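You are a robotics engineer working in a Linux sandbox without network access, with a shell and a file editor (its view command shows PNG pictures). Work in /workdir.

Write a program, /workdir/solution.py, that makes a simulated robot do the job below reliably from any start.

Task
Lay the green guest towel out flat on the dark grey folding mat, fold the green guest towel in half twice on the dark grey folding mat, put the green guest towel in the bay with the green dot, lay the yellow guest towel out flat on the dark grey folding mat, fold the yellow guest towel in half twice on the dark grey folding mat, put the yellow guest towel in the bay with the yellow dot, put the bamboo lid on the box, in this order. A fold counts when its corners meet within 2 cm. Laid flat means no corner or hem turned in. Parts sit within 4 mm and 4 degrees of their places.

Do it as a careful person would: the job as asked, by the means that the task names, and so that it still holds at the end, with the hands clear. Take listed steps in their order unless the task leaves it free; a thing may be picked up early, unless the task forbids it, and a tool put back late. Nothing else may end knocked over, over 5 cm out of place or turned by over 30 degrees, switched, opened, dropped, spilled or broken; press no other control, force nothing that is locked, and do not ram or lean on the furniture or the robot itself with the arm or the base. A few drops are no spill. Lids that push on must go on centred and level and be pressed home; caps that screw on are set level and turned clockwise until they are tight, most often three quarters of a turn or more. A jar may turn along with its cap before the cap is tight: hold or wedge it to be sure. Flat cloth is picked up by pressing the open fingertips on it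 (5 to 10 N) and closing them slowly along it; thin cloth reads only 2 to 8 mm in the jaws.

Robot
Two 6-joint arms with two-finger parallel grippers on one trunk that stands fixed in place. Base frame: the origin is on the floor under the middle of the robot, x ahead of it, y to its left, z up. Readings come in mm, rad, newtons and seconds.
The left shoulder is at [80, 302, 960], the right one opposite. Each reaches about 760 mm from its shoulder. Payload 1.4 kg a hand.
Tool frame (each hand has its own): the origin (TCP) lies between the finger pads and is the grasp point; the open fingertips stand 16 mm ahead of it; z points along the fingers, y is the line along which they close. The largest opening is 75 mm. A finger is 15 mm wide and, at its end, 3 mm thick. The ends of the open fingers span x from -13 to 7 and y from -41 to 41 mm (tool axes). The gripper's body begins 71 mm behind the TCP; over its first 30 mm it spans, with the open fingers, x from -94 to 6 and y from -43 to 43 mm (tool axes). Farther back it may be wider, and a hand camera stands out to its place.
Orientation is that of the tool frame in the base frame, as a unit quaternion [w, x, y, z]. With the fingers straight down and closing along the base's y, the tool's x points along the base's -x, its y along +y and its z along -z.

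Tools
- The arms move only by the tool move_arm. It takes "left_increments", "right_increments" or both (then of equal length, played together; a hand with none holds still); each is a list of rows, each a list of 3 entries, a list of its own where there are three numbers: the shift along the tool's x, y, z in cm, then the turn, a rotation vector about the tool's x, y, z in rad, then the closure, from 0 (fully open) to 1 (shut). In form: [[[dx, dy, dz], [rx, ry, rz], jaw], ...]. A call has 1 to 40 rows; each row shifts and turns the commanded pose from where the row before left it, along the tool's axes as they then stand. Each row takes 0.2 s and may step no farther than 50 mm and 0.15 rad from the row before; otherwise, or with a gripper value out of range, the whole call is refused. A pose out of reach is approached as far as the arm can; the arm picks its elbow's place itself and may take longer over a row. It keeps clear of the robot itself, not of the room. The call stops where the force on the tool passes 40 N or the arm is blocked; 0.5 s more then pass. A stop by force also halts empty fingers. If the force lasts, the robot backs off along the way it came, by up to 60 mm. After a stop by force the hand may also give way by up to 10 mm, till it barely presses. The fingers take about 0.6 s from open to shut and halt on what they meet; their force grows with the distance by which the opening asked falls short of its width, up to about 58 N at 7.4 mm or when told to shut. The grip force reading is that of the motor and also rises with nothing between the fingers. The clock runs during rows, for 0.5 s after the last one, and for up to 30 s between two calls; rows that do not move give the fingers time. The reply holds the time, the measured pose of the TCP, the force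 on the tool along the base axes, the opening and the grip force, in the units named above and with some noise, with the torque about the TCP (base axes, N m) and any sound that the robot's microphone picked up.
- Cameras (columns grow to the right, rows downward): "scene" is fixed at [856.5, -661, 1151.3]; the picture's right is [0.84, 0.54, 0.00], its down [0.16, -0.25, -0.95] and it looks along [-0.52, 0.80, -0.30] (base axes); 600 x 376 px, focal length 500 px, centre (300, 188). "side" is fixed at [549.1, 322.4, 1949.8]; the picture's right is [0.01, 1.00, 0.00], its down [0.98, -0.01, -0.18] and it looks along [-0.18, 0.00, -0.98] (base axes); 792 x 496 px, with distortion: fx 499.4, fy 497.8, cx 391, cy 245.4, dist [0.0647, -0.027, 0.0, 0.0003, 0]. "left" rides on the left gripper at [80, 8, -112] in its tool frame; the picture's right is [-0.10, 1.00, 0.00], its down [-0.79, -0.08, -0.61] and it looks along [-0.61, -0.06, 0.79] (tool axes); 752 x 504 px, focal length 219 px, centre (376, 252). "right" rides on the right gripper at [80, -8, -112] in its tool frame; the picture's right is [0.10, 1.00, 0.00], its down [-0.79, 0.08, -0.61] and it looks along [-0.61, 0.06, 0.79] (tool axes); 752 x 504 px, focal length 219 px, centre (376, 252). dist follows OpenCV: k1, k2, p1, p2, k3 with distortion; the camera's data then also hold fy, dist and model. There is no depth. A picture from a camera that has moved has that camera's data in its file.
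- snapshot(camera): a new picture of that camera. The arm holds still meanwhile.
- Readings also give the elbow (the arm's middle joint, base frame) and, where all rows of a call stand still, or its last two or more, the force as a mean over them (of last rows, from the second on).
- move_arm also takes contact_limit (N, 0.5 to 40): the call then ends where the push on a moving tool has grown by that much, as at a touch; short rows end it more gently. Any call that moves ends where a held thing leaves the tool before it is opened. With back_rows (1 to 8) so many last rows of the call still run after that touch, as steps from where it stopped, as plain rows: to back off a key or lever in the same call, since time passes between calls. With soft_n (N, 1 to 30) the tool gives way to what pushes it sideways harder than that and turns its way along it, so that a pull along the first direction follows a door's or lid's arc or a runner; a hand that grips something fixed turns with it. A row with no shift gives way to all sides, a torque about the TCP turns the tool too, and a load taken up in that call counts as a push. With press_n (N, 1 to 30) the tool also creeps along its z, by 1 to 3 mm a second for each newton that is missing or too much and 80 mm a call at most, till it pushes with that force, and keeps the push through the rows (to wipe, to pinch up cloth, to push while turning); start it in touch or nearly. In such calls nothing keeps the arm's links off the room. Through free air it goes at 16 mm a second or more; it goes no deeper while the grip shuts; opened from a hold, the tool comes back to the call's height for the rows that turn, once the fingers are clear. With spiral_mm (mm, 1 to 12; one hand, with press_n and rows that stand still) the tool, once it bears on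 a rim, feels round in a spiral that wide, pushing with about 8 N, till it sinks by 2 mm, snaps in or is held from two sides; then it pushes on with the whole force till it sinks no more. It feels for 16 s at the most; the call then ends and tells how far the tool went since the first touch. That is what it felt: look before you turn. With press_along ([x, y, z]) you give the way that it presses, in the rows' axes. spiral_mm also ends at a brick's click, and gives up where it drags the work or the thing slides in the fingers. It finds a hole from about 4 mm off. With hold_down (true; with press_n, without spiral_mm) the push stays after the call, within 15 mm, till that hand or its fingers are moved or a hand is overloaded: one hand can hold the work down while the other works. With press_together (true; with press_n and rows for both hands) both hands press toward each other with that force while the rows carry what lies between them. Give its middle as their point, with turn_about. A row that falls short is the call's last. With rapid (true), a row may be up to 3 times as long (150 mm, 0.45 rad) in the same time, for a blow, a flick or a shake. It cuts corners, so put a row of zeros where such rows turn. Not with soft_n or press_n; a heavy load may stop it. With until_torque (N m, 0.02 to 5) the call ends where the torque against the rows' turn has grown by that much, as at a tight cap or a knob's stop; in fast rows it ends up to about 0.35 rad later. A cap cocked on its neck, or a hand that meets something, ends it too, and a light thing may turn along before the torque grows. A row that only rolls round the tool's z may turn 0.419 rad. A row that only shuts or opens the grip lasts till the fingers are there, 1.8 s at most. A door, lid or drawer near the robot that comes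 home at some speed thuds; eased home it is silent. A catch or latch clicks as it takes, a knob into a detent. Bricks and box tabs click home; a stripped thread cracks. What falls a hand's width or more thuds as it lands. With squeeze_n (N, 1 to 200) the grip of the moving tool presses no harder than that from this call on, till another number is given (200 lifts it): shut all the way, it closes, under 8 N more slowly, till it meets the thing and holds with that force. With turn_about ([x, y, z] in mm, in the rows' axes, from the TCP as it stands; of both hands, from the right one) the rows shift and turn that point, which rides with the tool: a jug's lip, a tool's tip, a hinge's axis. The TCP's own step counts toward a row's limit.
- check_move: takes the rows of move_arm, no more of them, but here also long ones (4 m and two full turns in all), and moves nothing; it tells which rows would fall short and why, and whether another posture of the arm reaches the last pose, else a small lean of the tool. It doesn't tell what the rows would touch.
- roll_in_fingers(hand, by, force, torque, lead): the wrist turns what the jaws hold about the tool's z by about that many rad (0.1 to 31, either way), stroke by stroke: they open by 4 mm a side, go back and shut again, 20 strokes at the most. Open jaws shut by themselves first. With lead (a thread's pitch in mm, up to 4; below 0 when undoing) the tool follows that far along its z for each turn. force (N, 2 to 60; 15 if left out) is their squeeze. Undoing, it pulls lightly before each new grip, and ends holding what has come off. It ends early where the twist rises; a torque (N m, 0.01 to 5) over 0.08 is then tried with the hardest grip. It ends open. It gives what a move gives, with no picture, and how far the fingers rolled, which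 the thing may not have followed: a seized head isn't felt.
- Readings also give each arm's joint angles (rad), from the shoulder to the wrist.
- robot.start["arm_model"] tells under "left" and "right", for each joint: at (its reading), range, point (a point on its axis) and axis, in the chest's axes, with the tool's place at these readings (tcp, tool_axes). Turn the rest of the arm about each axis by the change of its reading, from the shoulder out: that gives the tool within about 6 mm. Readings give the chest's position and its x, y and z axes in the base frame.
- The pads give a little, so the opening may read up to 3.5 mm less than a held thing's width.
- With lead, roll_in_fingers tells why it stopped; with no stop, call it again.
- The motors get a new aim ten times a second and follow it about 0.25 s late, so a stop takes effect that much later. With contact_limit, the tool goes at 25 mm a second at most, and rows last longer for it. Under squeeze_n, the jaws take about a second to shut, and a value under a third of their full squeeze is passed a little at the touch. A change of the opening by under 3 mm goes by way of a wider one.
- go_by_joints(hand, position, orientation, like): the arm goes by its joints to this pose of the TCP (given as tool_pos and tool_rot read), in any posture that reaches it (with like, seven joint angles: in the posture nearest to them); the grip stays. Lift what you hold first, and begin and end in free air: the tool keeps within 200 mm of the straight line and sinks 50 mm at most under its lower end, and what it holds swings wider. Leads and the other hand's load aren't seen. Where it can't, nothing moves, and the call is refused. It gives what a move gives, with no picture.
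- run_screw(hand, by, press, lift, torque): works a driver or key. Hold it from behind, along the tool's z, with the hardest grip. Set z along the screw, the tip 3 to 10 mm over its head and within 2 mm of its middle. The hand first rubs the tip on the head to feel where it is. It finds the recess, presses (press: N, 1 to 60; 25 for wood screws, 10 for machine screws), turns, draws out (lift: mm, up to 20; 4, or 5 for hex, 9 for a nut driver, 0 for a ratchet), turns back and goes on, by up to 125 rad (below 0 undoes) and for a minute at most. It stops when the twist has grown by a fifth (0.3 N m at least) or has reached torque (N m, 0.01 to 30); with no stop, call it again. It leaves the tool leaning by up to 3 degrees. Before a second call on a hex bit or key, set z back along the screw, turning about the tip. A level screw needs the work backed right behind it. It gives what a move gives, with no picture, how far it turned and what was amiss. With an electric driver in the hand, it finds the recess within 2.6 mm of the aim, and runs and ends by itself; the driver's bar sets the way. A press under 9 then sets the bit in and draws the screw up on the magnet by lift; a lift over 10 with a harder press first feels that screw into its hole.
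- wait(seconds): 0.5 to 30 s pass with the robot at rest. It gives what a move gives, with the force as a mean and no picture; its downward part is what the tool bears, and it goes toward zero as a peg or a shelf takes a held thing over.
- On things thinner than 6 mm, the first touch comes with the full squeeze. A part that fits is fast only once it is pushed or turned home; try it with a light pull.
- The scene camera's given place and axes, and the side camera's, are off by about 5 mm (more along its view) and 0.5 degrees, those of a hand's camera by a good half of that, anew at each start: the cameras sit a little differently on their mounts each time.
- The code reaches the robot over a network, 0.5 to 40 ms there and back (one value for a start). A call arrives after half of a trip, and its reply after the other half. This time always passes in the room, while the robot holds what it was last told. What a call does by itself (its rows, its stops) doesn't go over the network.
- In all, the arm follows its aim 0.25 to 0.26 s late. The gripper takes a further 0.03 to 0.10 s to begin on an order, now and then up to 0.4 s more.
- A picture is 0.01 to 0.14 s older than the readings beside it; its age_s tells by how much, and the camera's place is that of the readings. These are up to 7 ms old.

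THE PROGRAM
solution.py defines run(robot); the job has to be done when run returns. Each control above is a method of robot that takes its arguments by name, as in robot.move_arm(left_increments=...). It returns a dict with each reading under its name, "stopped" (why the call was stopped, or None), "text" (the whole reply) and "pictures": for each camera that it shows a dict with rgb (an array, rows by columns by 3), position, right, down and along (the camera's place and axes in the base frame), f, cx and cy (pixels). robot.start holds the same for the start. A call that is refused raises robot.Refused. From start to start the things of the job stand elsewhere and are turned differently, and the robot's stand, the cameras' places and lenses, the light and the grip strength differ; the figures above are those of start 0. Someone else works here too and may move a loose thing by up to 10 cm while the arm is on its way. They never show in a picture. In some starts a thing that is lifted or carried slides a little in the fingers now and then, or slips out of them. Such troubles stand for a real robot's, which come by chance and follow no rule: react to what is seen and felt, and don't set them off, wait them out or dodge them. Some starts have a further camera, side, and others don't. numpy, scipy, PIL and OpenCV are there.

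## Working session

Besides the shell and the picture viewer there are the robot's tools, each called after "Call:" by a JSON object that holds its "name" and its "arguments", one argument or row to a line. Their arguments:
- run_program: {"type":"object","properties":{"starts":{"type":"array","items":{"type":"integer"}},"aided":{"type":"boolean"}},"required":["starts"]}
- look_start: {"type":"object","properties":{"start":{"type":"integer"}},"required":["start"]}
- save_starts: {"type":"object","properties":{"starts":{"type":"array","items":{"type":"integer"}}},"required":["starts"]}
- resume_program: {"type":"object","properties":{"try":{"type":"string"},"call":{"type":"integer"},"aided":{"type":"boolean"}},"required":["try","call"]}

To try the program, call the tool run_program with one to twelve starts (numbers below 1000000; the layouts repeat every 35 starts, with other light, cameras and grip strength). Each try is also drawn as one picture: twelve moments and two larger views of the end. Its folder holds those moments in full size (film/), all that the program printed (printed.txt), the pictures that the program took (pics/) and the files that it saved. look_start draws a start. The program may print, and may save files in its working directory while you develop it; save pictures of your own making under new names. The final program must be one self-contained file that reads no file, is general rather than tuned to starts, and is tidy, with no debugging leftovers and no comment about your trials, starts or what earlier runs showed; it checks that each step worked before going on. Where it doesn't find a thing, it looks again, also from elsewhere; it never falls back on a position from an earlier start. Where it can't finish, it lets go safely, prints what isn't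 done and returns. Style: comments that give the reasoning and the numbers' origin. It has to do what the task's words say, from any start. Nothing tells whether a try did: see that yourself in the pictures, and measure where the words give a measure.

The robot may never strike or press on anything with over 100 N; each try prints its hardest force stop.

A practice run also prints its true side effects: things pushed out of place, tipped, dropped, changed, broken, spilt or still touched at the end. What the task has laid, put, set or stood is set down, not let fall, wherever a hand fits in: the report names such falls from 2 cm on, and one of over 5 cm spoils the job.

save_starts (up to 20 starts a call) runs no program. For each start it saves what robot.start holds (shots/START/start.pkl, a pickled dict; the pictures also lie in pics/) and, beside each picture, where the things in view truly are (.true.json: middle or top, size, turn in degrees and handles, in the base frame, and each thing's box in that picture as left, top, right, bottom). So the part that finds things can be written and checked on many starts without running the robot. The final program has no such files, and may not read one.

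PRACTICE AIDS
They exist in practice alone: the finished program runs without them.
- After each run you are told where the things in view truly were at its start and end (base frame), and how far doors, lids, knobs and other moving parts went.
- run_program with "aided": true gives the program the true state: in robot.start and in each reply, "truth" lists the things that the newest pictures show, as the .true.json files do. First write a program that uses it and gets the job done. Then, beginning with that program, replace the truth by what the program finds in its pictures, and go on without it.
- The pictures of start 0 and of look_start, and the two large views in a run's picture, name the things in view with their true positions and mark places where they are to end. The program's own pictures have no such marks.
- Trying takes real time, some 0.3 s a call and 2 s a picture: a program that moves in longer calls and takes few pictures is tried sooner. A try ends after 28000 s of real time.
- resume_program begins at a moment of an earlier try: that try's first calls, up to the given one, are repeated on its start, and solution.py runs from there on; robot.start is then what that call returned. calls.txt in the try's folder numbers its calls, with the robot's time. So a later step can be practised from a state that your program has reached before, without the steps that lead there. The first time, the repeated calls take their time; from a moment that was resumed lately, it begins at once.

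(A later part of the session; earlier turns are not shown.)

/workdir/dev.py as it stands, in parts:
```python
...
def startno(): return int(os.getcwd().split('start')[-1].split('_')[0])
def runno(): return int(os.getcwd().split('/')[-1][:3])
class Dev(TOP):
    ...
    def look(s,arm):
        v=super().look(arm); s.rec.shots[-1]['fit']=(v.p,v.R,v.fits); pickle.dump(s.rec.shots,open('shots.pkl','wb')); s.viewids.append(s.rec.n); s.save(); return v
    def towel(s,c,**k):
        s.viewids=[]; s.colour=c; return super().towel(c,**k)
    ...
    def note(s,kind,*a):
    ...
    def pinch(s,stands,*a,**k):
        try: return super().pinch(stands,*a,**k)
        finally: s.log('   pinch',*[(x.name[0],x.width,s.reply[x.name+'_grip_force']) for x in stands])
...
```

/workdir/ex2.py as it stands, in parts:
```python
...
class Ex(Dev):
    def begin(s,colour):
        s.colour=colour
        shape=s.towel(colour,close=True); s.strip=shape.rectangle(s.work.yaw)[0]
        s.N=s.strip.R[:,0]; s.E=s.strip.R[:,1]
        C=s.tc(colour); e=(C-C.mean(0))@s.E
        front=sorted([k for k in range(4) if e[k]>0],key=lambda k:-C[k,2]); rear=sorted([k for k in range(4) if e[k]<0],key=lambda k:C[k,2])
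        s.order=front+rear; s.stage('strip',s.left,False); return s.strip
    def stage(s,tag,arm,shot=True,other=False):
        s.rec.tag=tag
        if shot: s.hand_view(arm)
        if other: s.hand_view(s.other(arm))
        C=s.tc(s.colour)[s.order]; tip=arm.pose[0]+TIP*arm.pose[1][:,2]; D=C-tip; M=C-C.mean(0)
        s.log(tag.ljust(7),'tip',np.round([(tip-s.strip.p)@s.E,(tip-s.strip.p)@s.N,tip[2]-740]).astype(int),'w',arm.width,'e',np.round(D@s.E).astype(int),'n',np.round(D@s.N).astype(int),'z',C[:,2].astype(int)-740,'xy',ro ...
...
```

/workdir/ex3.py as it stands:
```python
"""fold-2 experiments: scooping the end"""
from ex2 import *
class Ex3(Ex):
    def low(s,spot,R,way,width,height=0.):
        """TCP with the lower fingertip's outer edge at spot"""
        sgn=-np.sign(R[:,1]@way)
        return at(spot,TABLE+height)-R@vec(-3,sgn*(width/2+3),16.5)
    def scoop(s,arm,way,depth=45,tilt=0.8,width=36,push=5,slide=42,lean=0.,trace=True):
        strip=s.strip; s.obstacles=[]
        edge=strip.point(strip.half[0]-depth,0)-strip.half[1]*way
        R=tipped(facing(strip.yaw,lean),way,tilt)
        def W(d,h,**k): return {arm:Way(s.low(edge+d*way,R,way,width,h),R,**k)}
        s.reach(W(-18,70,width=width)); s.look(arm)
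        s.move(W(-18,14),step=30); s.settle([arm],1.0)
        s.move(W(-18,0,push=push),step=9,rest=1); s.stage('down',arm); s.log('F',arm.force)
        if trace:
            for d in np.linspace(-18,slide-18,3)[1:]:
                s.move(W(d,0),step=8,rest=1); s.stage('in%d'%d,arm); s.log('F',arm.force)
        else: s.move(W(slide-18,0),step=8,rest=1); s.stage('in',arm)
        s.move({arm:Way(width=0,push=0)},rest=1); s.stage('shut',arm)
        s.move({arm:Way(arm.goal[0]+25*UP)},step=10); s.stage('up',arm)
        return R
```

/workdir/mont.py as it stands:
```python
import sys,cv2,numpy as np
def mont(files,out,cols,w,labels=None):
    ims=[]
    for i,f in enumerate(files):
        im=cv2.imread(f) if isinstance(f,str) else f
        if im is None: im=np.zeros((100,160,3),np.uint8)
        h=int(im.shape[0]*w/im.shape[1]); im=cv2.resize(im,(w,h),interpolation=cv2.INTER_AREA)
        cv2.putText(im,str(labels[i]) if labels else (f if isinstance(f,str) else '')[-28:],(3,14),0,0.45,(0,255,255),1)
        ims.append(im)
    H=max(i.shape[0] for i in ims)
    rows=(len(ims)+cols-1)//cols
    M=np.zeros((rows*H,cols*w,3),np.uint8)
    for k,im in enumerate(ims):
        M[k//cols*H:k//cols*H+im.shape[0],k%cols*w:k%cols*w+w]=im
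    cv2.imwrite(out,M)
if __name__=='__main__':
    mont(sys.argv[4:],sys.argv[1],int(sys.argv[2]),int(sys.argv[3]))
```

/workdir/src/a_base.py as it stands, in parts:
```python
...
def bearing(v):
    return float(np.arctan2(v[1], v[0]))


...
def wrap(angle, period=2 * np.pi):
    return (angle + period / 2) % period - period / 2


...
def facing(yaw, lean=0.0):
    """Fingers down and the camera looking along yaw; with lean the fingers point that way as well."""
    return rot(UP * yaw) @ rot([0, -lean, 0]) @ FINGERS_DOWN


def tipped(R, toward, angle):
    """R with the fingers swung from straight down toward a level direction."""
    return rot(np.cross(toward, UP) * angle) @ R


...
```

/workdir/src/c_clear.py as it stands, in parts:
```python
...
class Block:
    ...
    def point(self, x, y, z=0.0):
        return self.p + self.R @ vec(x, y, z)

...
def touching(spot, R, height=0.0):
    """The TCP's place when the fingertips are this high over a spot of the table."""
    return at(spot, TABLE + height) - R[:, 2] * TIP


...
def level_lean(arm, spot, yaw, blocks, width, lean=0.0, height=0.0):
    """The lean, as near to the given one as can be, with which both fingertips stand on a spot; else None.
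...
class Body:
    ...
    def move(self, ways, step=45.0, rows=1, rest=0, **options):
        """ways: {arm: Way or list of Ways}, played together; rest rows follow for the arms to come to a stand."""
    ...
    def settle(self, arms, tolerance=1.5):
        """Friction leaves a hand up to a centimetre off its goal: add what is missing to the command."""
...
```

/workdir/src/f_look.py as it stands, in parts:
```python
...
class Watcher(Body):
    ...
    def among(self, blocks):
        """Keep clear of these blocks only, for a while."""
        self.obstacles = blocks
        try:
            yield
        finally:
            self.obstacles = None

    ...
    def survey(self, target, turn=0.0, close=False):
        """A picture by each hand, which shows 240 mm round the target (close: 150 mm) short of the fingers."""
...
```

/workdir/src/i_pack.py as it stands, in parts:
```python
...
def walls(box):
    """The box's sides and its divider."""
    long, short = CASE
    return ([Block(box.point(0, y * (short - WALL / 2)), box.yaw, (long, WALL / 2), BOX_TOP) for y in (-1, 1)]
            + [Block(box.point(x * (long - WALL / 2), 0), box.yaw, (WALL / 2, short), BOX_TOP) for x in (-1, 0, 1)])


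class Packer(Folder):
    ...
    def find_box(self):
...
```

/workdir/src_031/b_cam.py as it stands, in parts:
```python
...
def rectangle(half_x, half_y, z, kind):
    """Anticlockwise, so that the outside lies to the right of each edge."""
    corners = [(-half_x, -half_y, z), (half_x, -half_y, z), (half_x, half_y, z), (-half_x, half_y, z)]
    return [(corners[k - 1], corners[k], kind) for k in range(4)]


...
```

View /workdir/view/a.png

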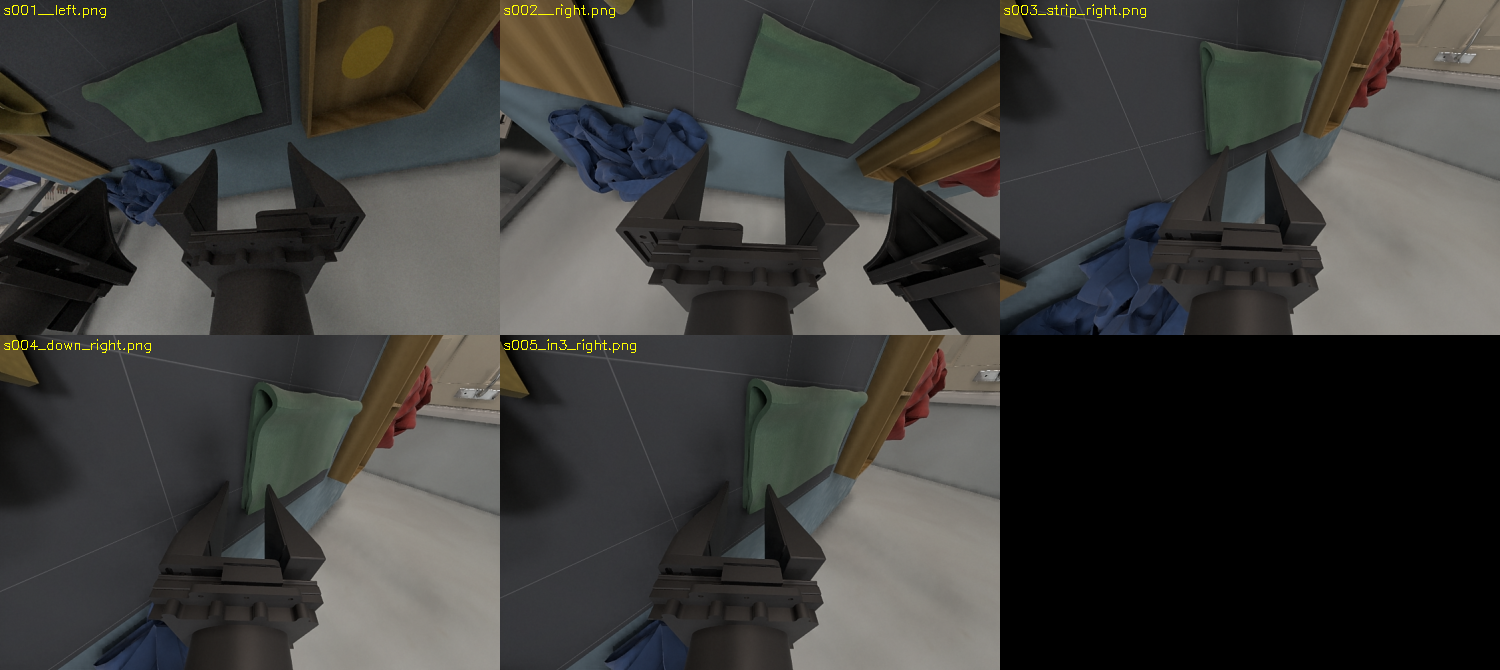

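```bash
cd /workdir; cat > solution.py <<'EOF'
import sys; sys.path.insert(0,'/workdir')
from ex3 import *
def run(robot):
    s=Ex3(robot,('031_start15',66)); s.begin('green')
    s.scoop(s.right,s.E,tilt=1.15,width=32,push=2,slide=48)
EOF
cat > pv.sh <<'EOF'
#!/bin/bash
# log and pictures of the newest run
cd /workdir; d=$(ls -d runs/* | tail -1); cut -c1-200 $d/log.txt
python -c "
from mont import mont; import cv2,glob
fs=sorted(glob.glob('$d/s0*.png'))[${1:-2}:]; mont([cv2.imread(f) for f in fs],'view/a.png',${2:-3},1500//${2:-3},[f.split('/')[-1] for f in fs])"
EOF
chmod +x pv.sh
```

```text
(no output)
```

Call:
{"name": "resume_program", "arguments": {
  "try": "031_start15",
  "call": 66,
  "aided": true
}}

```text
start 15: the program ran to its end; ended at 116 s after 23 calls; force stops 0; side effects: towel green is still touched; picture: runs/042_start15/film.png
truly, at the start (base frame, mm): green guest towel middle [417.0, 90.0, 757.0], its own corners [[418.0, 142.0, 743.0], [342.0, 99.0, 743.0], [415.0, -33.0, 748.0], [541.0, 163.0, 771.0]], 44% lying open; dark grey folding mat top [365.0, -45.0, 740.0], turned -90.0 degrees; bay with the green dot top [285.0, 315.0, 746.0], turned -90.0 degrees; yellow guest towel middle [327.0, -171.0, 755.0], its own corners [[372.0, -160.0, 743.0], [284.0, -226.0, 743.0], [316.0, -111.0, 749.0], [436.0, -76.0, 743.0]], 44% lying open; bay with the yellow dot top [455.0, 315.0, 746.0], turned -90.0 degrees; bamboo lid middle [379.0, -382.0, 758.0], turned -89.0 degrees; bamboo towel box middle [370.0, 315.0, 767.0], turned -90.0 degrees
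truly, at the end (base frame, mm): green guest towel middle [433.0, 32.0, 754.0], its own corners [[490.0, 158.0, 747.0], [477.0, -67.0, 772.0], [485.0, -83.0, 791.0], [492.0, 158.0, 753.0]], 47% lying open; dark grey folding mat top [365.0, -45.0, 740.0], turned -90.0 degrees; bay with the green dot top [285.0, 315.0, 746.0], turned -90.0 degrees; yellow guest towel middle [303.0, -244.0, 761.0], its own corners [[341.0, -202.0, 743.0], [377.0, -223.0, 747.0], [377.0, -201.0, 749.0], [172.0, -206.0, 761.0]], 26% lying open; bay with the yellow dot top [455.0, 315.0, 746.0], turned -90.0 degrees; bamboo lid middle [379.0, -382.0, 758.0], turned -89.0 degrees; bamboo towel box middle [370.0, 315.0, 767.0], turned -90.0 degrees; blue t-shirt middle [677.0, -278.0, 780.0], its own corners (two of the hem, then the upper outer ends) [[688.0, -275.0, 789.0], [644.0, -416.0, 781.0], [689.0, -307.0, 840.0], [536.0, -181.0, 743.0]], the middle of its top edge [581.0, -266.0, 768.0], 15% lying open; red t-shirt middle [380.0, 578.0, 770.0], its own corners (two of the hem, then the upper outer ends) [[333.0, 743.0, 750.0], [397.0, 658.0, 810.0], [508.0, 621.0, 751.0], [281.0, 671.0, 782.0]], the middle of its top edge [443.0, 428.0, 752.0], 19% lying open
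```

```bash
cd /workdir; ./pv.sh
```

```text
[4/102.0] strip   tip [116, 8, 143] w 74.8 e [12, 11, -246, -246] n [48, 46, 41, 46] z [13, 7, 5, 11] xy 257
[22/110.8] down    tip [-136, 16, 15] w 32.0 e [263, 263, 6, 6] n [40, 38, 33, 38] z [13, 7, 5, 11] xy 257
[22/110.8] F [-1.4, 0.8, 1.0]
[34/112.2] in6     tip [-115, 19, 15] w 32.3 e [242, 242, -13, -14] n [36, 34, 28, 35] z [13, 7, 4, 10] xy 256
[34/112.2] F [0.0, -0.1, 0.7]
[47/113.5] in30    tip [-89, 18, 15] w 32.3 e [216, 216, -19, -27] n [37, 35, 25, 34] z [13, 7, 3, 16] xy 243
[47/113.5] F [0.7, -0.6, 0.1]
[52/114.5] shut    tip [-87, 17, 18] w 7.5 e [215, 215, -11, -27] n [39, 37, 25, 33] z [13, 7, 9, 28] xy 242
[58/115.7] up      tip [-87, 17, 41] w 7.5 e [214, 214, -11, -27] n [38, 36, 24, 32] z [13, 7, 32, 51] xy 241
```

View /workdir/view/a.png

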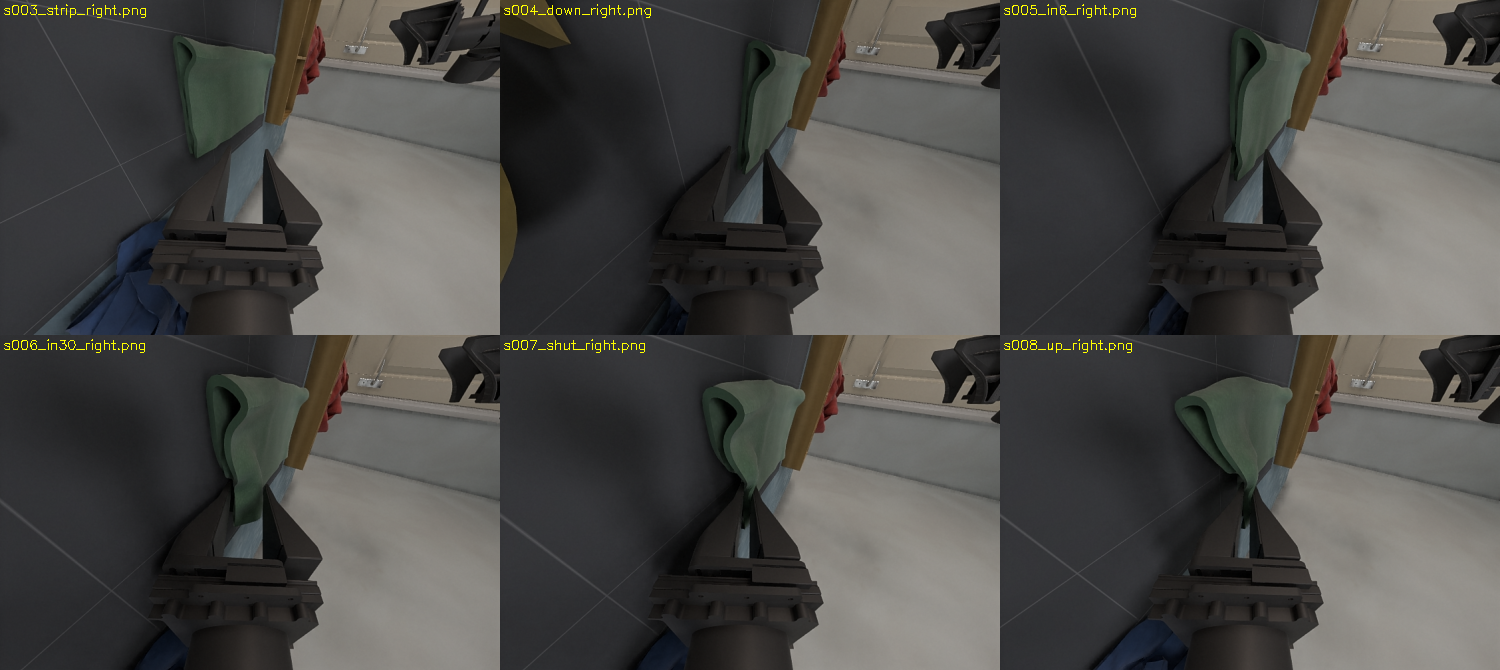

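```bash
cd /workdir; for n in 033 034 035 036 037 038 039; do echo $n $(tail -2 runs/${n}_start15/solution.py | tr '\n' ' '); done; python -c "
from mont import mont; import cv2,glob
fs=sorted(glob.glob('runs/039_start15/s0*.png'))[2:]+sorted(glob.glob('runs/035_start15/s0*.png'))[3:9]; mont([cv2.imread(f) for f in fs],'view/a.png',3,500,[f.split('/',1)[-1] for f in fs])"
```

```text
033 if k==0: d.crest() if k==1: d.classic()
034 if k==1: d.classic(inset=18,roll=0.7) if k==2: d.crest(depth=12,bias=9,trace=False)
035 if k==1: d.classic(inset=18,roll=0.7) if k==2: d.crest(depth=12,bias=9,trace=False)
036 if k==1: d.classic(inset=18,roll=0.7) if k==2: d.crest(depth=12,bias=9,trace=False)
037 if k==1: d.classic(inset=3,roll=0.7,depth=25) if k==2: d.classic(inset=14,roll=0.4,depth=50)
038 if k==1: d.classic(inset=3,roll=0.7,depth=25) if k==2: d.classic(inset=14,roll=0.4,depth=50)
039 if k==1: d.classic(inset=3,roll=0.7,depth=25) if k==2: d.classic(inset=14,roll=0.4,depth=50)
```

View /workdir/view/a.png

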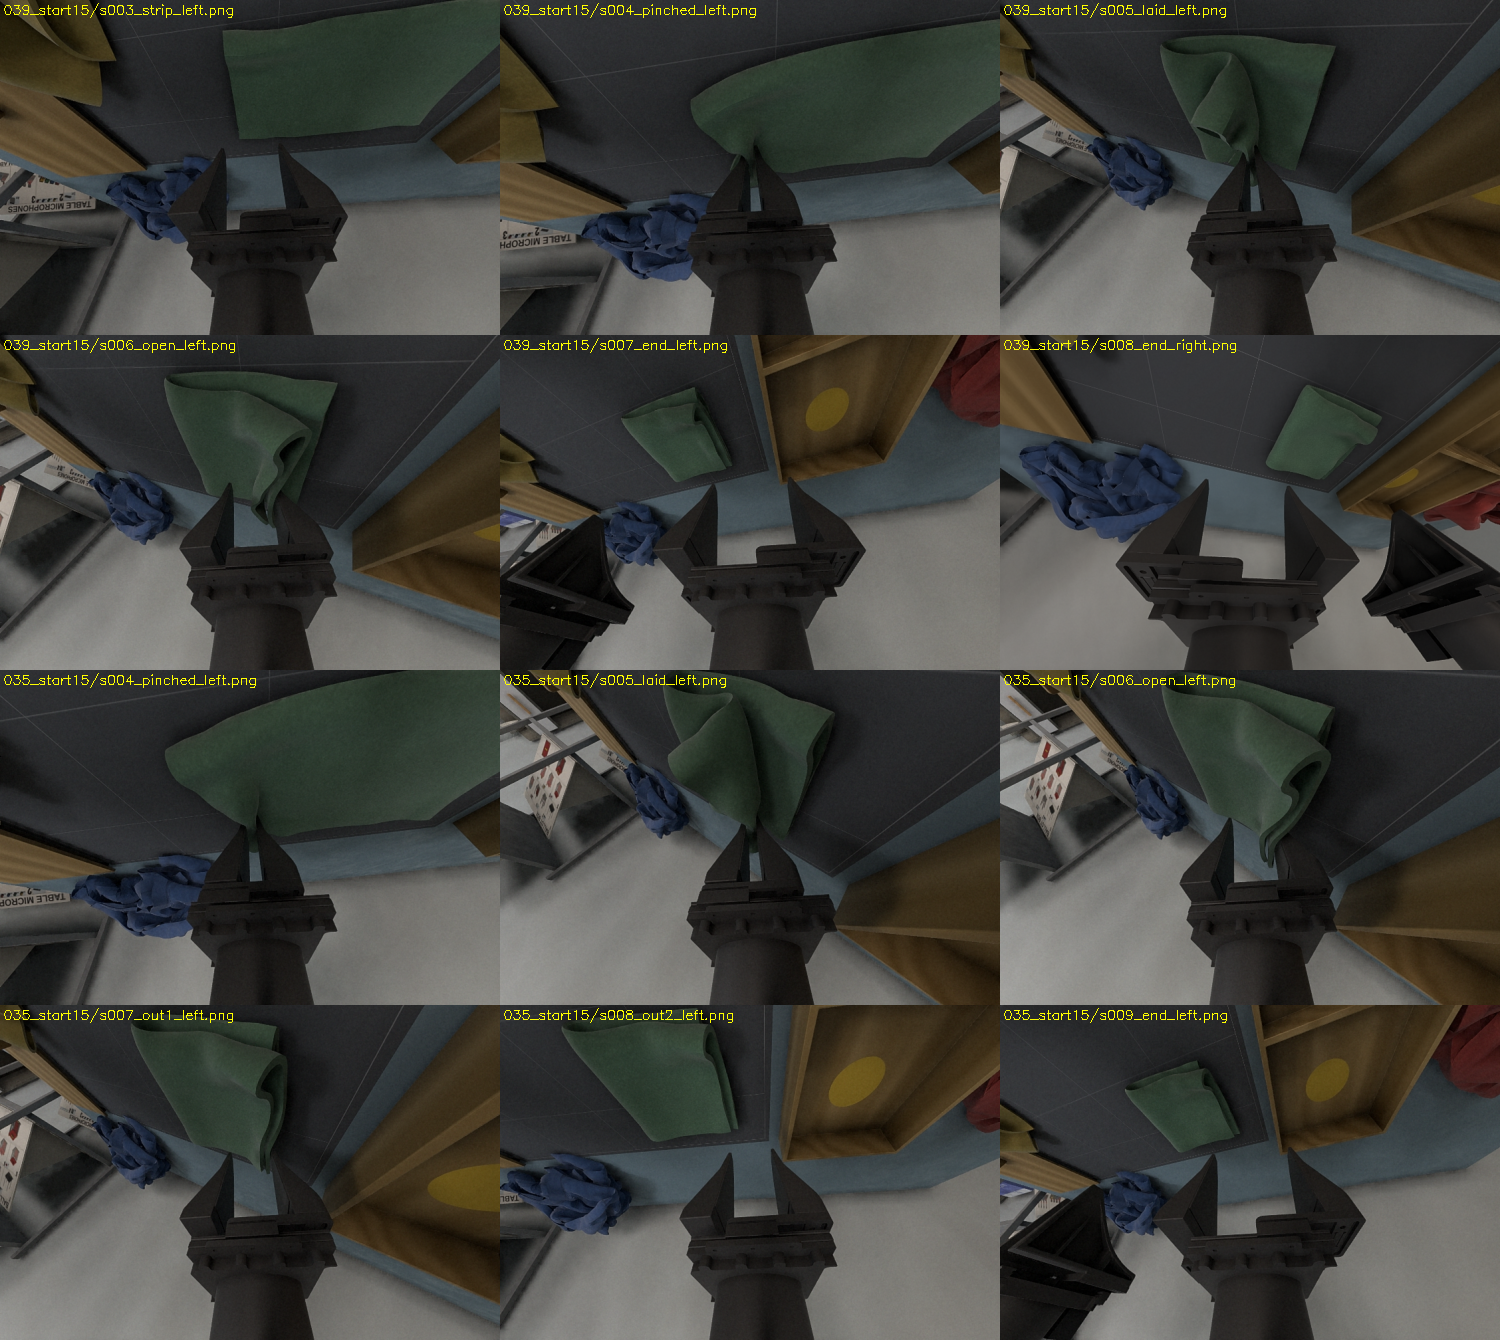

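```bash
cd /workdir; cat >> ex3.py <<'EOF'
    def endover(s,arm,way,depth=42,flap=44,width=56,tilt=0.1,roll=0.55,short=2,push=8,away=None,path=TURN_PATH):
        strip=s.strip; s.obstacles=[]
        s.log('variant depth',depth,'flap',flap,'width',width,'tilt',tilt,'roll',roll)
        edge=strip.point(strip.half[0]-depth,0)-strip.half[1]*way
        spot=edge+(flap-width/2)*way
        R0=facing(strip.yaw,level_lean(arm,spot,strip.yaw,[],width)); R=tipped(R0,way,tilt)
        touched=s.pinch({arm:(spot,R)},width,True,3,push)[arm]; s.stage('pinched',arm)
        f=(touched-edge)@way+width/2
        start=arm.tip; end=start+(2*strip.half[1]-2*f+arm.width/2-short)*way
        def pose(p,h,r,w):
            T=tipped(R0,-way,r*roll); return Way(touching(p,T,h),T,w,0)
        s.move({arm:[pose(start+(end-start)*t,h,r,0) for t,h,r in path]},step=20); s.settle([arm],2.5); s.stage('laid',arm)
        A=[pose(end+b*way,h,r,w) for b,h,r,w in away or ((0,30,1,40),(32,44,.7,40),(70,64,.4,40),(73,105,0,40))]
        s.move({arm:A[0]},rest=1); s.stage('open',arm); s.move({arm:A[1:]},step=11)
        s.rec.tag='end'; s.survey(strip.p+50*way,close=True); s.stage('end',arm,False)
EOF
cat > solution.py <<'EOF'
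import sys; sys.path.insert(0,'/workdir')
from ex3 import *
def run(robot):
    s=Ex3(robot,('031_start15',66)); s.begin('green')
    k=runno()-43
    s.endover(s.left,s.E,**[dict(depth=42,flap=44,tilt=0.12),dict(depth=62,flap=44,tilt=0.12),dict(depth=30,flap=36,tilt=0.2),dict(depth=52,flap=46,width=42,tilt=0.)][k])
EOF
cat > ev.sh <<'EOF'
#!/bin/bash
# logs and pictures of the newest N runs
cd /workdir; ds=$(ls -d runs/* | tail -$1); for d in $ds; do echo "== $d"; cut -c1-200 $d/log.txt; done
python -c "
from mont import mont; import cv2,glob
fs=[f for d in '''$ds'''.split() for f in sorted(glob.glob(d+'/s0*.png'))[-${2:-5}:]]; mont([cv2.imread(f)[20:400,130:620] for f in fs],'view/a.png',${2:-5},1500//${2:-5},[f[5:8]+f.split('/')[-1][4:-4] for f in fs])"
EOF
chmod +x ev.sh
```

```text
(no output)
```

Call:
{"name": "resume_program", "arguments": {
  "try": "031_start15",
  "call": 66,
  "aided": true
}}

```text
start 15: the program ran to its end; ended at 123 s after 23 calls; force stops 0; side effects: none; picture: runs/043_start15/film.png
truly, at the start (base frame, mm): green guest towel middle [417.0, 90.0, 757.0], its own corners [[418.0, 142.0, 743.0], [342.0, 99.0, 743.0], [415.0, -33.0, 748.0], [541.0, 163.0, 771.0]], 44% lying open; dark grey folding mat top [365.0, -45.0, 740.0], turned -90.0 degrees; bay with the green dot top [285.0, 315.0, 746.0], turned -90.0 degrees; yellow guest towel middle [327.0, -171.0, 755.0], its own corners [[372.0, -160.0, 743.0], [284.0, -226.0, 743.0], [316.0, -111.0, 749.0], [436.0, -76.0, 743.0]], 44% lying open; bay with the yellow dot top [455.0, 315.0, 746.0], turned -90.0 degrees; bamboo lid middle [379.0, -382.0, 758.0], turned -89.0 degrees; bamboo towel box middle [370.0, 315.0, 767.0], turned -90.0 degrees
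truly, at the end (base frame, mm): green guest towel middle [439.0, 75.0, 753.0], its own corners [[490.0, 134.0, 744.0], [506.0, 126.0, 758.0], [500.0, 145.0, 757.0], [492.0, 134.0, 750.0]], 28% lying open; dark grey folding mat top [365.0, -45.0, 740.0], turned -90.0 degrees; bay with the green dot top [285.0, 315.0, 746.0], turned -90.0 degrees; yellow guest towel middle [303.0, -244.0, 761.0], its own corners [[341.0, -202.0, 743.0], [377.0, -223.0, 747.0], [377.0, -201.0, 749.0], [172.0, -206.0, 761.0]], 26% lying open; bay with the yellow dot top [455.0, 315.0, 746.0], turned -90.0 degrees; bamboo lid middle [379.0, -382.0, 758.0], turned -89.0 degrees; bamboo towel box middle [370.0, 315.0, 767.0], turned -90.0 degrees; blue t-shirt middle [677.0, -278.0, 780.0], its own corners (two of the hem, then the upper outer ends) [[688.0, -275.0, 789.0], [644.0, -416.0, 781.0], [689.0, -306.0, 840.0], [536.0, -181.0, 743.0]], the middle of its top edge [581.0, -266.0, 768.0], 15% lying open; red t-shirt middle [380.0, 578.0, 770.0], its own corners (two of the hem, then the upper outer ends) [[333.0, 743.0, 750.0], [397.0, 658.0, 810.0], [508.0, 621.0, 751.0], [281.0, 671.0, 782.0]], the middle of its top edge [443.0, 428.0, 752.0], 19% lying open
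```

Call:
{"name": "resume_program", "arguments": {
  "try": "031_start15",
  "call": 66,
  "aided": true
}}

```text
start 15: the program ran to its end; ended at 126 s after 28 calls; force stops 0; side effects: none; picture: runs/044_start15/film.png
truly, at the start (base frame, mm): green guest towel middle [417.0, 90.0, 757.0], its own corners [[418.0, 142.0, 743.0], [342.0, 99.0, 743.0], [415.0, -33.0, 748.0], [541.0, 163.0, 771.0]], 44% lying open; dark grey folding mat top [365.0, -45.0, 740.0], turned -90.0 degrees; bay with the green dot top [285.0, 315.0, 746.0], turned -90.0 degrees; yellow guest towel middle [327.0, -171.0, 755.0], its own corners [[372.0, -160.0, 743.0], [284.0, -226.0, 743.0], [316.0, -111.0, 749.0], [436.0, -76.0, 743.0]], 44% lying open; bay with the yellow dot top [455.0, 315.0, 746.0], turned -90.0 degrees; bamboo lid middle [379.0, -382.0, 758.0], turned -89.0 degrees; bamboo towel box middle [370.0, 315.0, 767.0], turned -90.0 degrees
truly, at the end (base frame, mm): green guest towel middle [434.0, 75.0, 754.0], its own corners [[492.0, 133.0, 745.0], [482.0, 135.0, 765.0], [488.0, 147.0, 758.0], [494.0, 133.0, 751.0]], 26% lying open; dark grey folding mat top [365.0, -45.0, 740.0], turned -90.0 degrees; bay with the green dot top [285.0, 315.0, 746.0], turned -90.0 degrees; yellow guest towel middle [303.0, -244.0, 761.0], its own corners [[341.0, -202.0, 743.0], [377.0, -223.0, 747.0], [377.0, -201.0, 749.0], [172.0, -206.0, 761.0]], 26% lying open; bay with the yellow dot top [455.0, 315.0, 746.0], turned -90.0 degrees; bamboo lid middle [379.0, -382.0, 758.0], turned -89.0 degrees; bamboo towel box middle [370.0, 315.0, 767.0], turned -90.0 degrees; blue t-shirt middle [677.0, -278.0, 780.0], its own corners (two of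 the hem, then the upper outer ends) [[688.0, -275.0, 789.0], [644.0, -416.0, 781.0], [689.0, -306.0, 840.0], [536.0, -181.0, 743.0]], the middle of its top edge [581.0, -266.0, 768.0], 15% lying open; red t-shirt middle [380.0, 578.0, 770.0], its own corners (two of the hem, then the upper outer ends) [[333.0, 743.0, 750.0], [397.0, 658.0, 810.0], [508.0, 621.0, 751.0], [281.0, 671.0, 782.0]], the middle of its top edge [443.0, 428.0, 752.0], 19% lying open
```

Call:
{"name": "resume_program", "arguments": {
  "try": "031_start15",
  "call": 66,
  "aided": true
}}

```text
start 15: the program ran to its end; ended at 123 s after 23 calls; force stops 0; side effects: none; picture: runs/045_start15/film.png
truly, at the start (base frame, mm): green guest towel middle [417.0, 90.0, 757.0], its own corners [[418.0, 142.0, 743.0], [342.0, 99.0, 743.0], [415.0, -33.0, 748.0], [541.0, 163.0, 771.0]], 44% lying open; dark grey folding mat top [365.0, -45.0, 740.0], turned -90.0 degrees; bay with the green dot top [285.0, 315.0, 746.0], turned -90.0 degrees; yellow guest towel middle [327.0, -171.0, 755.0], its own corners [[372.0, -160.0, 743.0], [284.0, -226.0, 743.0], [316.0, -111.0, 749.0], [436.0, -76.0, 743.0]], 44% lying open; bay with the yellow dot top [455.0, 315.0, 746.0], turned -90.0 degrees; bamboo lid middle [379.0, -382.0, 758.0], turned -89.0 degrees; bamboo towel box middle [370.0, 315.0, 767.0], turned -90.0 degrees
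truly, at the end (base frame, mm): green guest towel middle [439.0, 76.0, 753.0], its own corners [[498.0, 138.0, 746.0], [493.0, 132.0, 764.0], [495.0, 143.0, 762.0], [500.0, 138.0, 752.0]], 26% lying open; dark grey folding mat top [365.0, -45.0, 740.0], turned -90.0 degrees; bay with the green dot top [285.0, 315.0, 746.0], turned -90.0 degrees; yellow guest towel middle [303.0, -244.0, 761.0], its own corners [[341.0, -202.0, 743.0], [377.0, -223.0, 747.0], [377.0, -201.0, 749.0], [172.0, -206.0, 761.0]], 26% lying open; bay with the yellow dot top [455.0, 315.0, 746.0], turned -90.0 degrees; bamboo lid middle [379.0, -382.0, 758.0], turned -89.0 degrees; bamboo towel box middle [370.0, 315.0, 767.0], turned -90.0 degrees; blue t-shirt middle [677.0, -278.0, 780.0], its own corners (two of the hem, then the upper outer ends) [[688.0, -275.0, 789.0], [644.0, -416.0, 781.0], [689.0, -306.0, 840.0], [536.0, -181.0, 743.0]], the middle of its top edge [581.0, -266.0, 768.0], 15% lying open; red t-shirt middle [380.0, 578.0, 770.0], its own corners (two of the hem, then the upper outer ends) [[333.0, 743.0, 750.0], [397.0, 658.0, 810.0], [508.0, 621.0, 751.0], [281.0, 671.0, 782.0]], the middle of its top edge [443.0, 428.0, 752.0], 19% lying open
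```

Call:
{"name": "resume_program", "arguments": {
  "try": "031_start15",
  "call": 66,
  "aided": true
}}

```text
start 15: the program ran to its end; ended at 127 s after 22 calls; force stops 0; side effects: none; picture: runs/046_start15/film.png
truly, at the start (base frame, mm): green guest towel middle [417.0, 90.0, 757.0], its own corners [[418.0, 142.0, 743.0], [342.0, 99.0, 743.0], [415.0, -33.0, 748.0], [541.0, 163.0, 771.0]], 44% lying open; dark grey folding mat top [365.0, -45.0, 740.0], turned -90.0 degrees; bay with the green dot top [285.0, 315.0, 746.0], turned -90.0 degrees; yellow guest towel middle [327.0, -171.0, 755.0], its own corners [[372.0, -160.0, 743.0], [284.0, -226.0, 743.0], [316.0, -111.0, 749.0], [436.0, -76.0, 743.0]], 44% lying open; bay with the yellow dot top [455.0, 315.0, 746.0], turned -90.0 degrees; bamboo lid middle [379.0, -382.0, 758.0], turned -89.0 degrees; bamboo towel box middle [370.0, 315.0, 767.0], turned -90.0 degrees
truly, at the end (base frame, mm): green guest towel middle [434.0, 86.0, 753.0], its own corners [[495.0, 141.0, 744.0], [491.0, 145.0, 759.0], [490.0, 159.0, 750.0], [497.0, 141.0, 750.0]], 27% lying open; dark grey folding mat top [365.0, -45.0, 740.0], turned -90.0 degrees; bay with the green dot top [285.0, 315.0, 746.0], turned -90.0 degrees; yellow guest towel middle [303.0, -244.0, 761.0], its own corners [[341.0, -202.0, 743.0], [377.0, -223.0, 747.0], [377.0, -201.0, 749.0], [172.0, -206.0, 761.0]], 26% lying open; bay with the yellow dot top [455.0, 315.0, 746.0], turned -90.0 degrees; bamboo lid middle [379.0, -382.0, 758.0], turned -89.0 degrees; bamboo towel box middle [370.0, 315.0, 767.0], turned -90.0 degrees; blue t-shirt middle [677.0, -278.0, 780.0], its own corners (two of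 the hem, then the upper outer ends) [[688.0, -275.0, 789.0], [644.0, -416.0, 781.0], [689.0, -306.0, 840.0], [536.0, -181.0, 743.0]], the middle of its top edge [581.0, -266.0, 768.0], 15% lying open; red t-shirt middle [380.0, 578.0, 770.0], its own corners (two of the hem, then the upper outer ends) [[333.0, 743.0, 750.0], [397.0, 658.0, 810.0], [508.0, 621.0, 751.0], [281.0, 671.0, 782.0]], the middle of its top edge [443.0, 428.0, 752.0], 19% lying open
```

```bash
cd /workdir; ./ev.sh 4
```

```text
== runs/043_start15
[4/102.0] strip   tip [116, 8, 143] w 74.8 e [11, 11, -246, -246] n [48, 46, 41, 46] z [13, 7, 5, 11] xy 257
[4/102.0] variant depth 42 flap 44 width 56 tilt 0.12 roll 0.55
[37/112.2]    pinch ('l', 7.1, 47.2)
[38/112.2] pinched tip [-106, 21, 15] w 7.1 e [212, 212, -18, -11] n [37, 35, 23, 34] z [13, 7, 19, 26] xy 230
[62/116.2] laid    tip [55, 22, 30] w 6.8 e [48, 48, -15, 1] n [34, 32, 19, 38] z [13, 7, 49, 48] xy 65
[68/117.4] open    tip [54, 21, 30] w 39.8 e [49, 49, 31, 37] n [34, 32, 42, 42] z [13, 7, 45, 48] xy 21
[83/123.0] end     tip [167, -4, 138] w 75.1 e [-64, -64, -72, -53] n [60, 58, 74, 68] z [10, 4, 18, 17] xy 20
== runs/044_start15
[4/102.0] strip   tip [116, 8, 143] w 74.8 e [11, 11, -246, -246] n [48, 46, 41, 46] z [13, 7, 5, 11] xy 257
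[4/102.0] variant depth 62 flap 44 width 56 tilt 0.12 roll 0.55
[26/114.5]    pinch ('l', 7.1, 46.4)
[27/114.5] pinched tip [-106, -2, 10] w 7.1 e [213, 213, -26, -22] n [59, 57, 17, 47] z [13, 7, 8, 16] xy 243
[44/119.3] laid    tip [56, -2, 28] w 6.5 e [46, 46, -19, -4] n [60, 58, 29, 56] z [13, 7, 44, 47] xy 72
[48/120.5] open    tip [55, -3, 29] w 39.4 e [47, 47, 34, 43] n [60, 58, 44, 55] z [12, 6, 50, 47] xy 21
[61/126.0] end     tip [167, -4, 140] w 74.5 e [-65, -65, -63, -51] n [61, 59, 49, 55] z [11, 5, 25, 18] xy 15
== runs/045_start15
[3/102.0] strip   tip [116, 8, 143] w 74.8 e [11, 11, -246, -246] n [48, 46, 41, 46] z [13, 7, 5, 11] xy 257
[3/102.0] variant depth 30 flap 36 width 56 tilt 0.2 roll 0.55
[21/112.5]    pinch ('l', 6.5, 35.3)
[22/112.5] pinched tip [-117, 33, 9] w 6.5 e [219, 220, -10, -8] n [34, 32, 12, 20] z [13, 7, 12, 19] xy 231
[33/115.9] laid    tip [62, 35, 30] w 6.5 e [45, 45, -7, 2] n [29, 27, 16, 25] z [13, 7, 37, 43] xy 54
[37/117.1] open    tip [62, 35, 30] w 40.5 e [45, 45, 26, 35] n [29, 27, 18, 22] z [13, 7, 49, 49] xy 22
[47/122.6] end     tip [167, -5, 138] w 74.8 e [-60, -60, -66, -55] n [69, 67, 62, 64] z [12, 6, 24, 22] xy 11
== runs/046_start15
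[4/102.0] strip   tip [116, 8, 143] w 74.8 e [12, 11, -246, -246] n [48, 46, 41, 46] z [13, 7, 5, 11] xy 257
[4/102.0] variant depth 52 flap 46 width 42 tilt 0.0 roll 0.55
[46/116.3]    pinch ('l', 8.8, 28.8)
[48/116.3] pinched tip [-96, 9, 9] w 8.8 e [207, 208, -33, -27] n [51, 49, 33, 36] z [13, 7, 3, 9] xy 242
[65/119.8] laid    tip [58, 10, 31] w 7.8 e [51, 51, -32, -20] n [50, 48, 37, 42] z [13, 7, 36, 41] xy 84
[72/121.1] open    tip [57, 10, 31] w 39.8 e [52, 52, -24, -7] n [51, 49, 40, 48] z [13, 7, 43, 48] xy 77
[86/126.7] end     tip [167, -3, 140] w 74.8 e [-57, -57, -53, -39] n [63, 61, 57, 56] z [10, 4, 19, 10] xy 19
```

View /workdir/view/a.png

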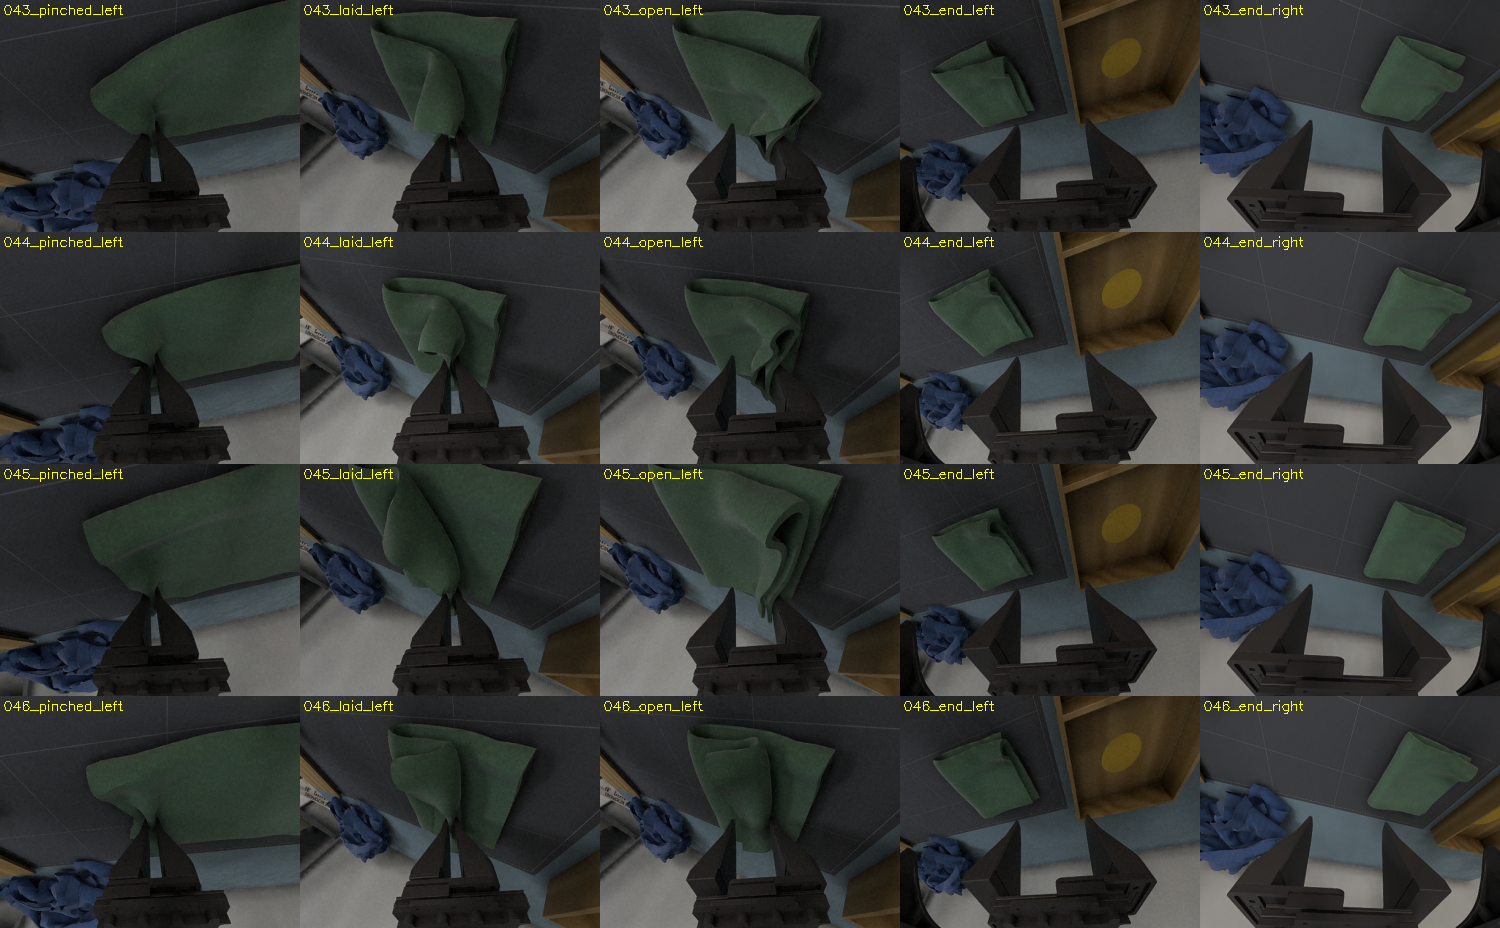

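```bash
cd /workdir; cat >> ex3.py <<'EOF'
    def fold2(s,colour,arm,sign,**k):
        strip=s.begin(colour)
        if sign<0:
            s.E=-s.E; o=s.order; s.order=[o[3],o[2],o[1],o[0]]
        s.endover(arm,s.E,**k)
        s.places[colour]=strip.p+50*s.E
        shape=s.towel(colour,close=True); s.stack,ex=shape.rectangle(strip.yaw); s.note('folded',colour,2,shape,s.stack,ex)
        s.obstacles=None
    def stow2(s,colour,arm,width=65,inset=8,b=28,push=9,low=20,spread=2):
        stack=s.stack; way=stack.R[:,1]*np.sign(stack.R[:,1]@s.E); N=stack.R[:,0]; s.find_box(); bay=s.bay(colour)
        s.log('variant stow',width,inset,b)
        a=stack.half[0]-inset-width/2; c=stack.half[1]-b
        spot=stack.p+a*N+c*way; yaw=bearing(-way)
        lean=level_lean(arm,spot,yaw,s.blocks,width,0,10); take=facing(yaw,lean)
        opts=[]
        for k in range(4):
            turn=wrap(s.box.yaw+k*np.pi/2-yaw); T=rot(UP*turn); mid=bay-5*T@(N+way)
            end=mid+T@(a*N+c*way); l=level_lean(arm,end,yaw+turn,walls(s.box),width,lean,18)
            if l is not None: opts.append((2*abs(l-lean)+0.2*abs(turn),turn,l,mid))
        _,turn,l,mid=min(opts,key=lambda o:o[0]); T=rot(UP*turn); put=facing(yaw+turn,l); s.log('lean',lean,l,'turn',turn)
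        s.pinch({arm:(spot,take)},width,height=10,push=push); s.stage('pinched',arm)
        shut=mid+T@((a-(width-arm.width)/2)*N+c*way); far=mid-T@(40*N+35*way)
        s.move({arm:[Way(touching(spot+(stack.p-spot)*0.8,take,80)),Way(touching(stack.p,take,185))]},step=30,rest=1); s.stage('hang',arm)
        s.move({arm:Way(touching(far,put,185),put)},step=30,rest=1); s.look(arm)
        s.N,s.E=T@N,T@way
        with s.among(walls(s.box)):
            s.settle([arm],2.0)
            s.move({arm:[Way(touching(far+(shut-far)*t,put,h)) for t,h in((0,120),(0.35,100),(0.7,68),(1,35),(1,low+2))]},step=15); s.stage('laid',arm)
            s.move({arm:Way(touching(mid+T@(a*N+c*way),put,low),width=width,push=spread)},rows=5,rest=1); s.stage('open',arm)
            s.move({arm:[Way(arm.goal[0]-30*put[:,2],push=0),Way(touching(bay,put,135))]},step=25)
        s.rec.tag='in'; s.survey(bay,close=True); s.stage('in',arm,False)
EOF
cat > solution.py <<'EOF'
import sys; sys.path.insert(0,'/workdir')
from ex3 import *
def run(robot):
    st=startno()
    s=Ex3(robot,{1:('031_start1',68),2:('031_start2',78),3:('031_start3',80),15:('031_start15',66),12:('040_start12',139)}[st])
    s.fold2('green',s.left,1,depth=36,flap=34,tilt=0.2)
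    s.stow2('green',s.left)
EOF
```

```text
(no output)
```

Call:
{"name": "resume_program", "arguments": {
  "try": "031_start15",
  "call": 66,
  "aided": true
}}

```text
start 15: the program ran to its end; ended at 157 s after 55 calls; force stops 0; side effects: none; picture: runs/047_start15/film.png
truly, at the start (base frame, mm): green guest towel middle [417.0, 90.0, 757.0], its own corners [[418.0, 142.0, 743.0], [342.0, 99.0, 743.0], [415.0, -33.0, 748.0], [541.0, 163.0, 771.0]], 44% lying open; dark grey folding mat top [365.0, -45.0, 740.0], turned -90.0 degrees; bay with the green dot top [285.0, 315.0, 746.0], turned -90.0 degrees; yellow guest towel middle [327.0, -171.0, 755.0], its own corners [[372.0, -160.0, 743.0], [284.0, -226.0, 743.0], [316.0, -111.0, 749.0], [436.0, -76.0, 743.0]], 44% lying open; bay with the yellow dot top [455.0, 315.0, 746.0], turned -90.0 degrees; bamboo lid middle [379.0, -382.0, 758.0], turned -89.0 degrees; bamboo towel box middle [370.0, 315.0, 767.0], turned -90.0 degrees
truly, at the end (base frame, mm): green guest towel middle [283.0, 310.0, 760.0], its own corners [[316.0, 371.0, 752.0], [341.0, 362.0, 768.0], [343.0, 379.0, 758.0], [341.0, 375.0, 750.0]], 25% lying open; dark grey folding mat top [365.0, -45.0, 740.0], turned -90.0 degrees; bay with the green dot top [285.0, 315.0, 746.0], turned -90.0 degrees; yellow guest towel middle [303.0, -244.0, 761.0], its own corners [[341.0, -202.0, 743.0], [377.0, -223.0, 747.0], [377.0, -201.0, 749.0], [172.0, -206.0, 761.0]], 26% lying open; bay with the yellow dot top [455.0, 315.0, 746.0], turned -90.0 degrees; bamboo lid middle [379.0, -382.0, 758.0], turned -89.0 degrees; bamboo towel box middle [370.0, 315.0, 767.0], turned -90.0 degrees; red t-shirt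 middle [380.0, 578.0, 770.0], its own corners (two of the hem, then the upper outer ends) [[333.0, 743.0, 750.0], [397.0, 658.0, 810.0], [508.0, 621.0, 751.0], [281.0, 671.0, 782.0]], the middle of its top edge [443.0, 428.0, 752.0], 19% lying open
```

Call:
{"name": "resume_program", "arguments": {
  "try": "031_start2",
  "call": 78,
  "aided": true
}}

```text
start 2: the program ran to its end; ended at 177 s after 57 calls; force stops 0; side effects: none; picture: runs/048_start2/film.png
truly, at the start (base frame, mm): green guest towel middle [463.0, 152.0, 756.0], its own corners [[463.0, 207.0, 743.0], [392.0, 158.0, 743.0], [470.0, 22.0, 747.0], [580.0, 229.0, 777.0]], 44% lying open; dark grey folding mat top [415.0, 5.0, 740.0], turned -90.0 degrees; bay with the green dot top [335.0, 365.0, 746.0], turned -90.0 degrees; yellow guest towel middle [385.0, -138.0, 754.0], its own corners [[426.0, -129.0, 743.0], [338.0, -201.0, 743.0], [366.0, -108.0, 772.0], [508.0, -44.0, 743.0]], 49% lying open; bay with the yellow dot top [505.0, 365.0, 746.0], turned -90.0 degrees; bamboo lid middle [404.0, -323.0, 758.0], turned -85.0 degrees; bamboo towel box middle [420.0, 365.0, 767.0], turned -90.0 degrees
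truly, at the end (base frame, mm): green guest towel middle [317.0, 359.0, 762.0], its own corners [[337.0, 421.0, 749.0], [365.0, 409.0, 777.0], [368.0, 428.0, 771.0], [345.0, 419.0, 749.0]], 24% lying open; dark grey folding mat top [415.0, 5.0, 740.0], turned -90.0 degrees; bay with the green dot top [335.0, 365.0, 746.0], turned -90.0 degrees; yellow guest towel middle [377.0, -187.0, 760.0], its own corners [[442.0, -122.0, 752.0], [434.0, -220.0, 742.0], [426.0, -108.0, 756.0], [267.0, -135.0, 743.0]], 33% lying open; bay with the yellow dot top [505.0, 365.0, 746.0], turned -90.0 degrees; bamboo lid middle [404.0, -323.0, 758.0], turned -85.0 degrees; bamboo towel box middle [420.0, 365.0, 767.0], turned -90.0 degrees; red t-shirt middle [430.0, 628.0, 770.0], its own corners (two of the hem, then the upper outer ends) [[383.0, 793.0, 750.0], [447.0, 708.0, 810.0], [558.0, 671.0, 751.0], [331.0, 721.0, 782.0]], the middle of its top edge [493.0, 478.0, 752.0], 19% lying open
```

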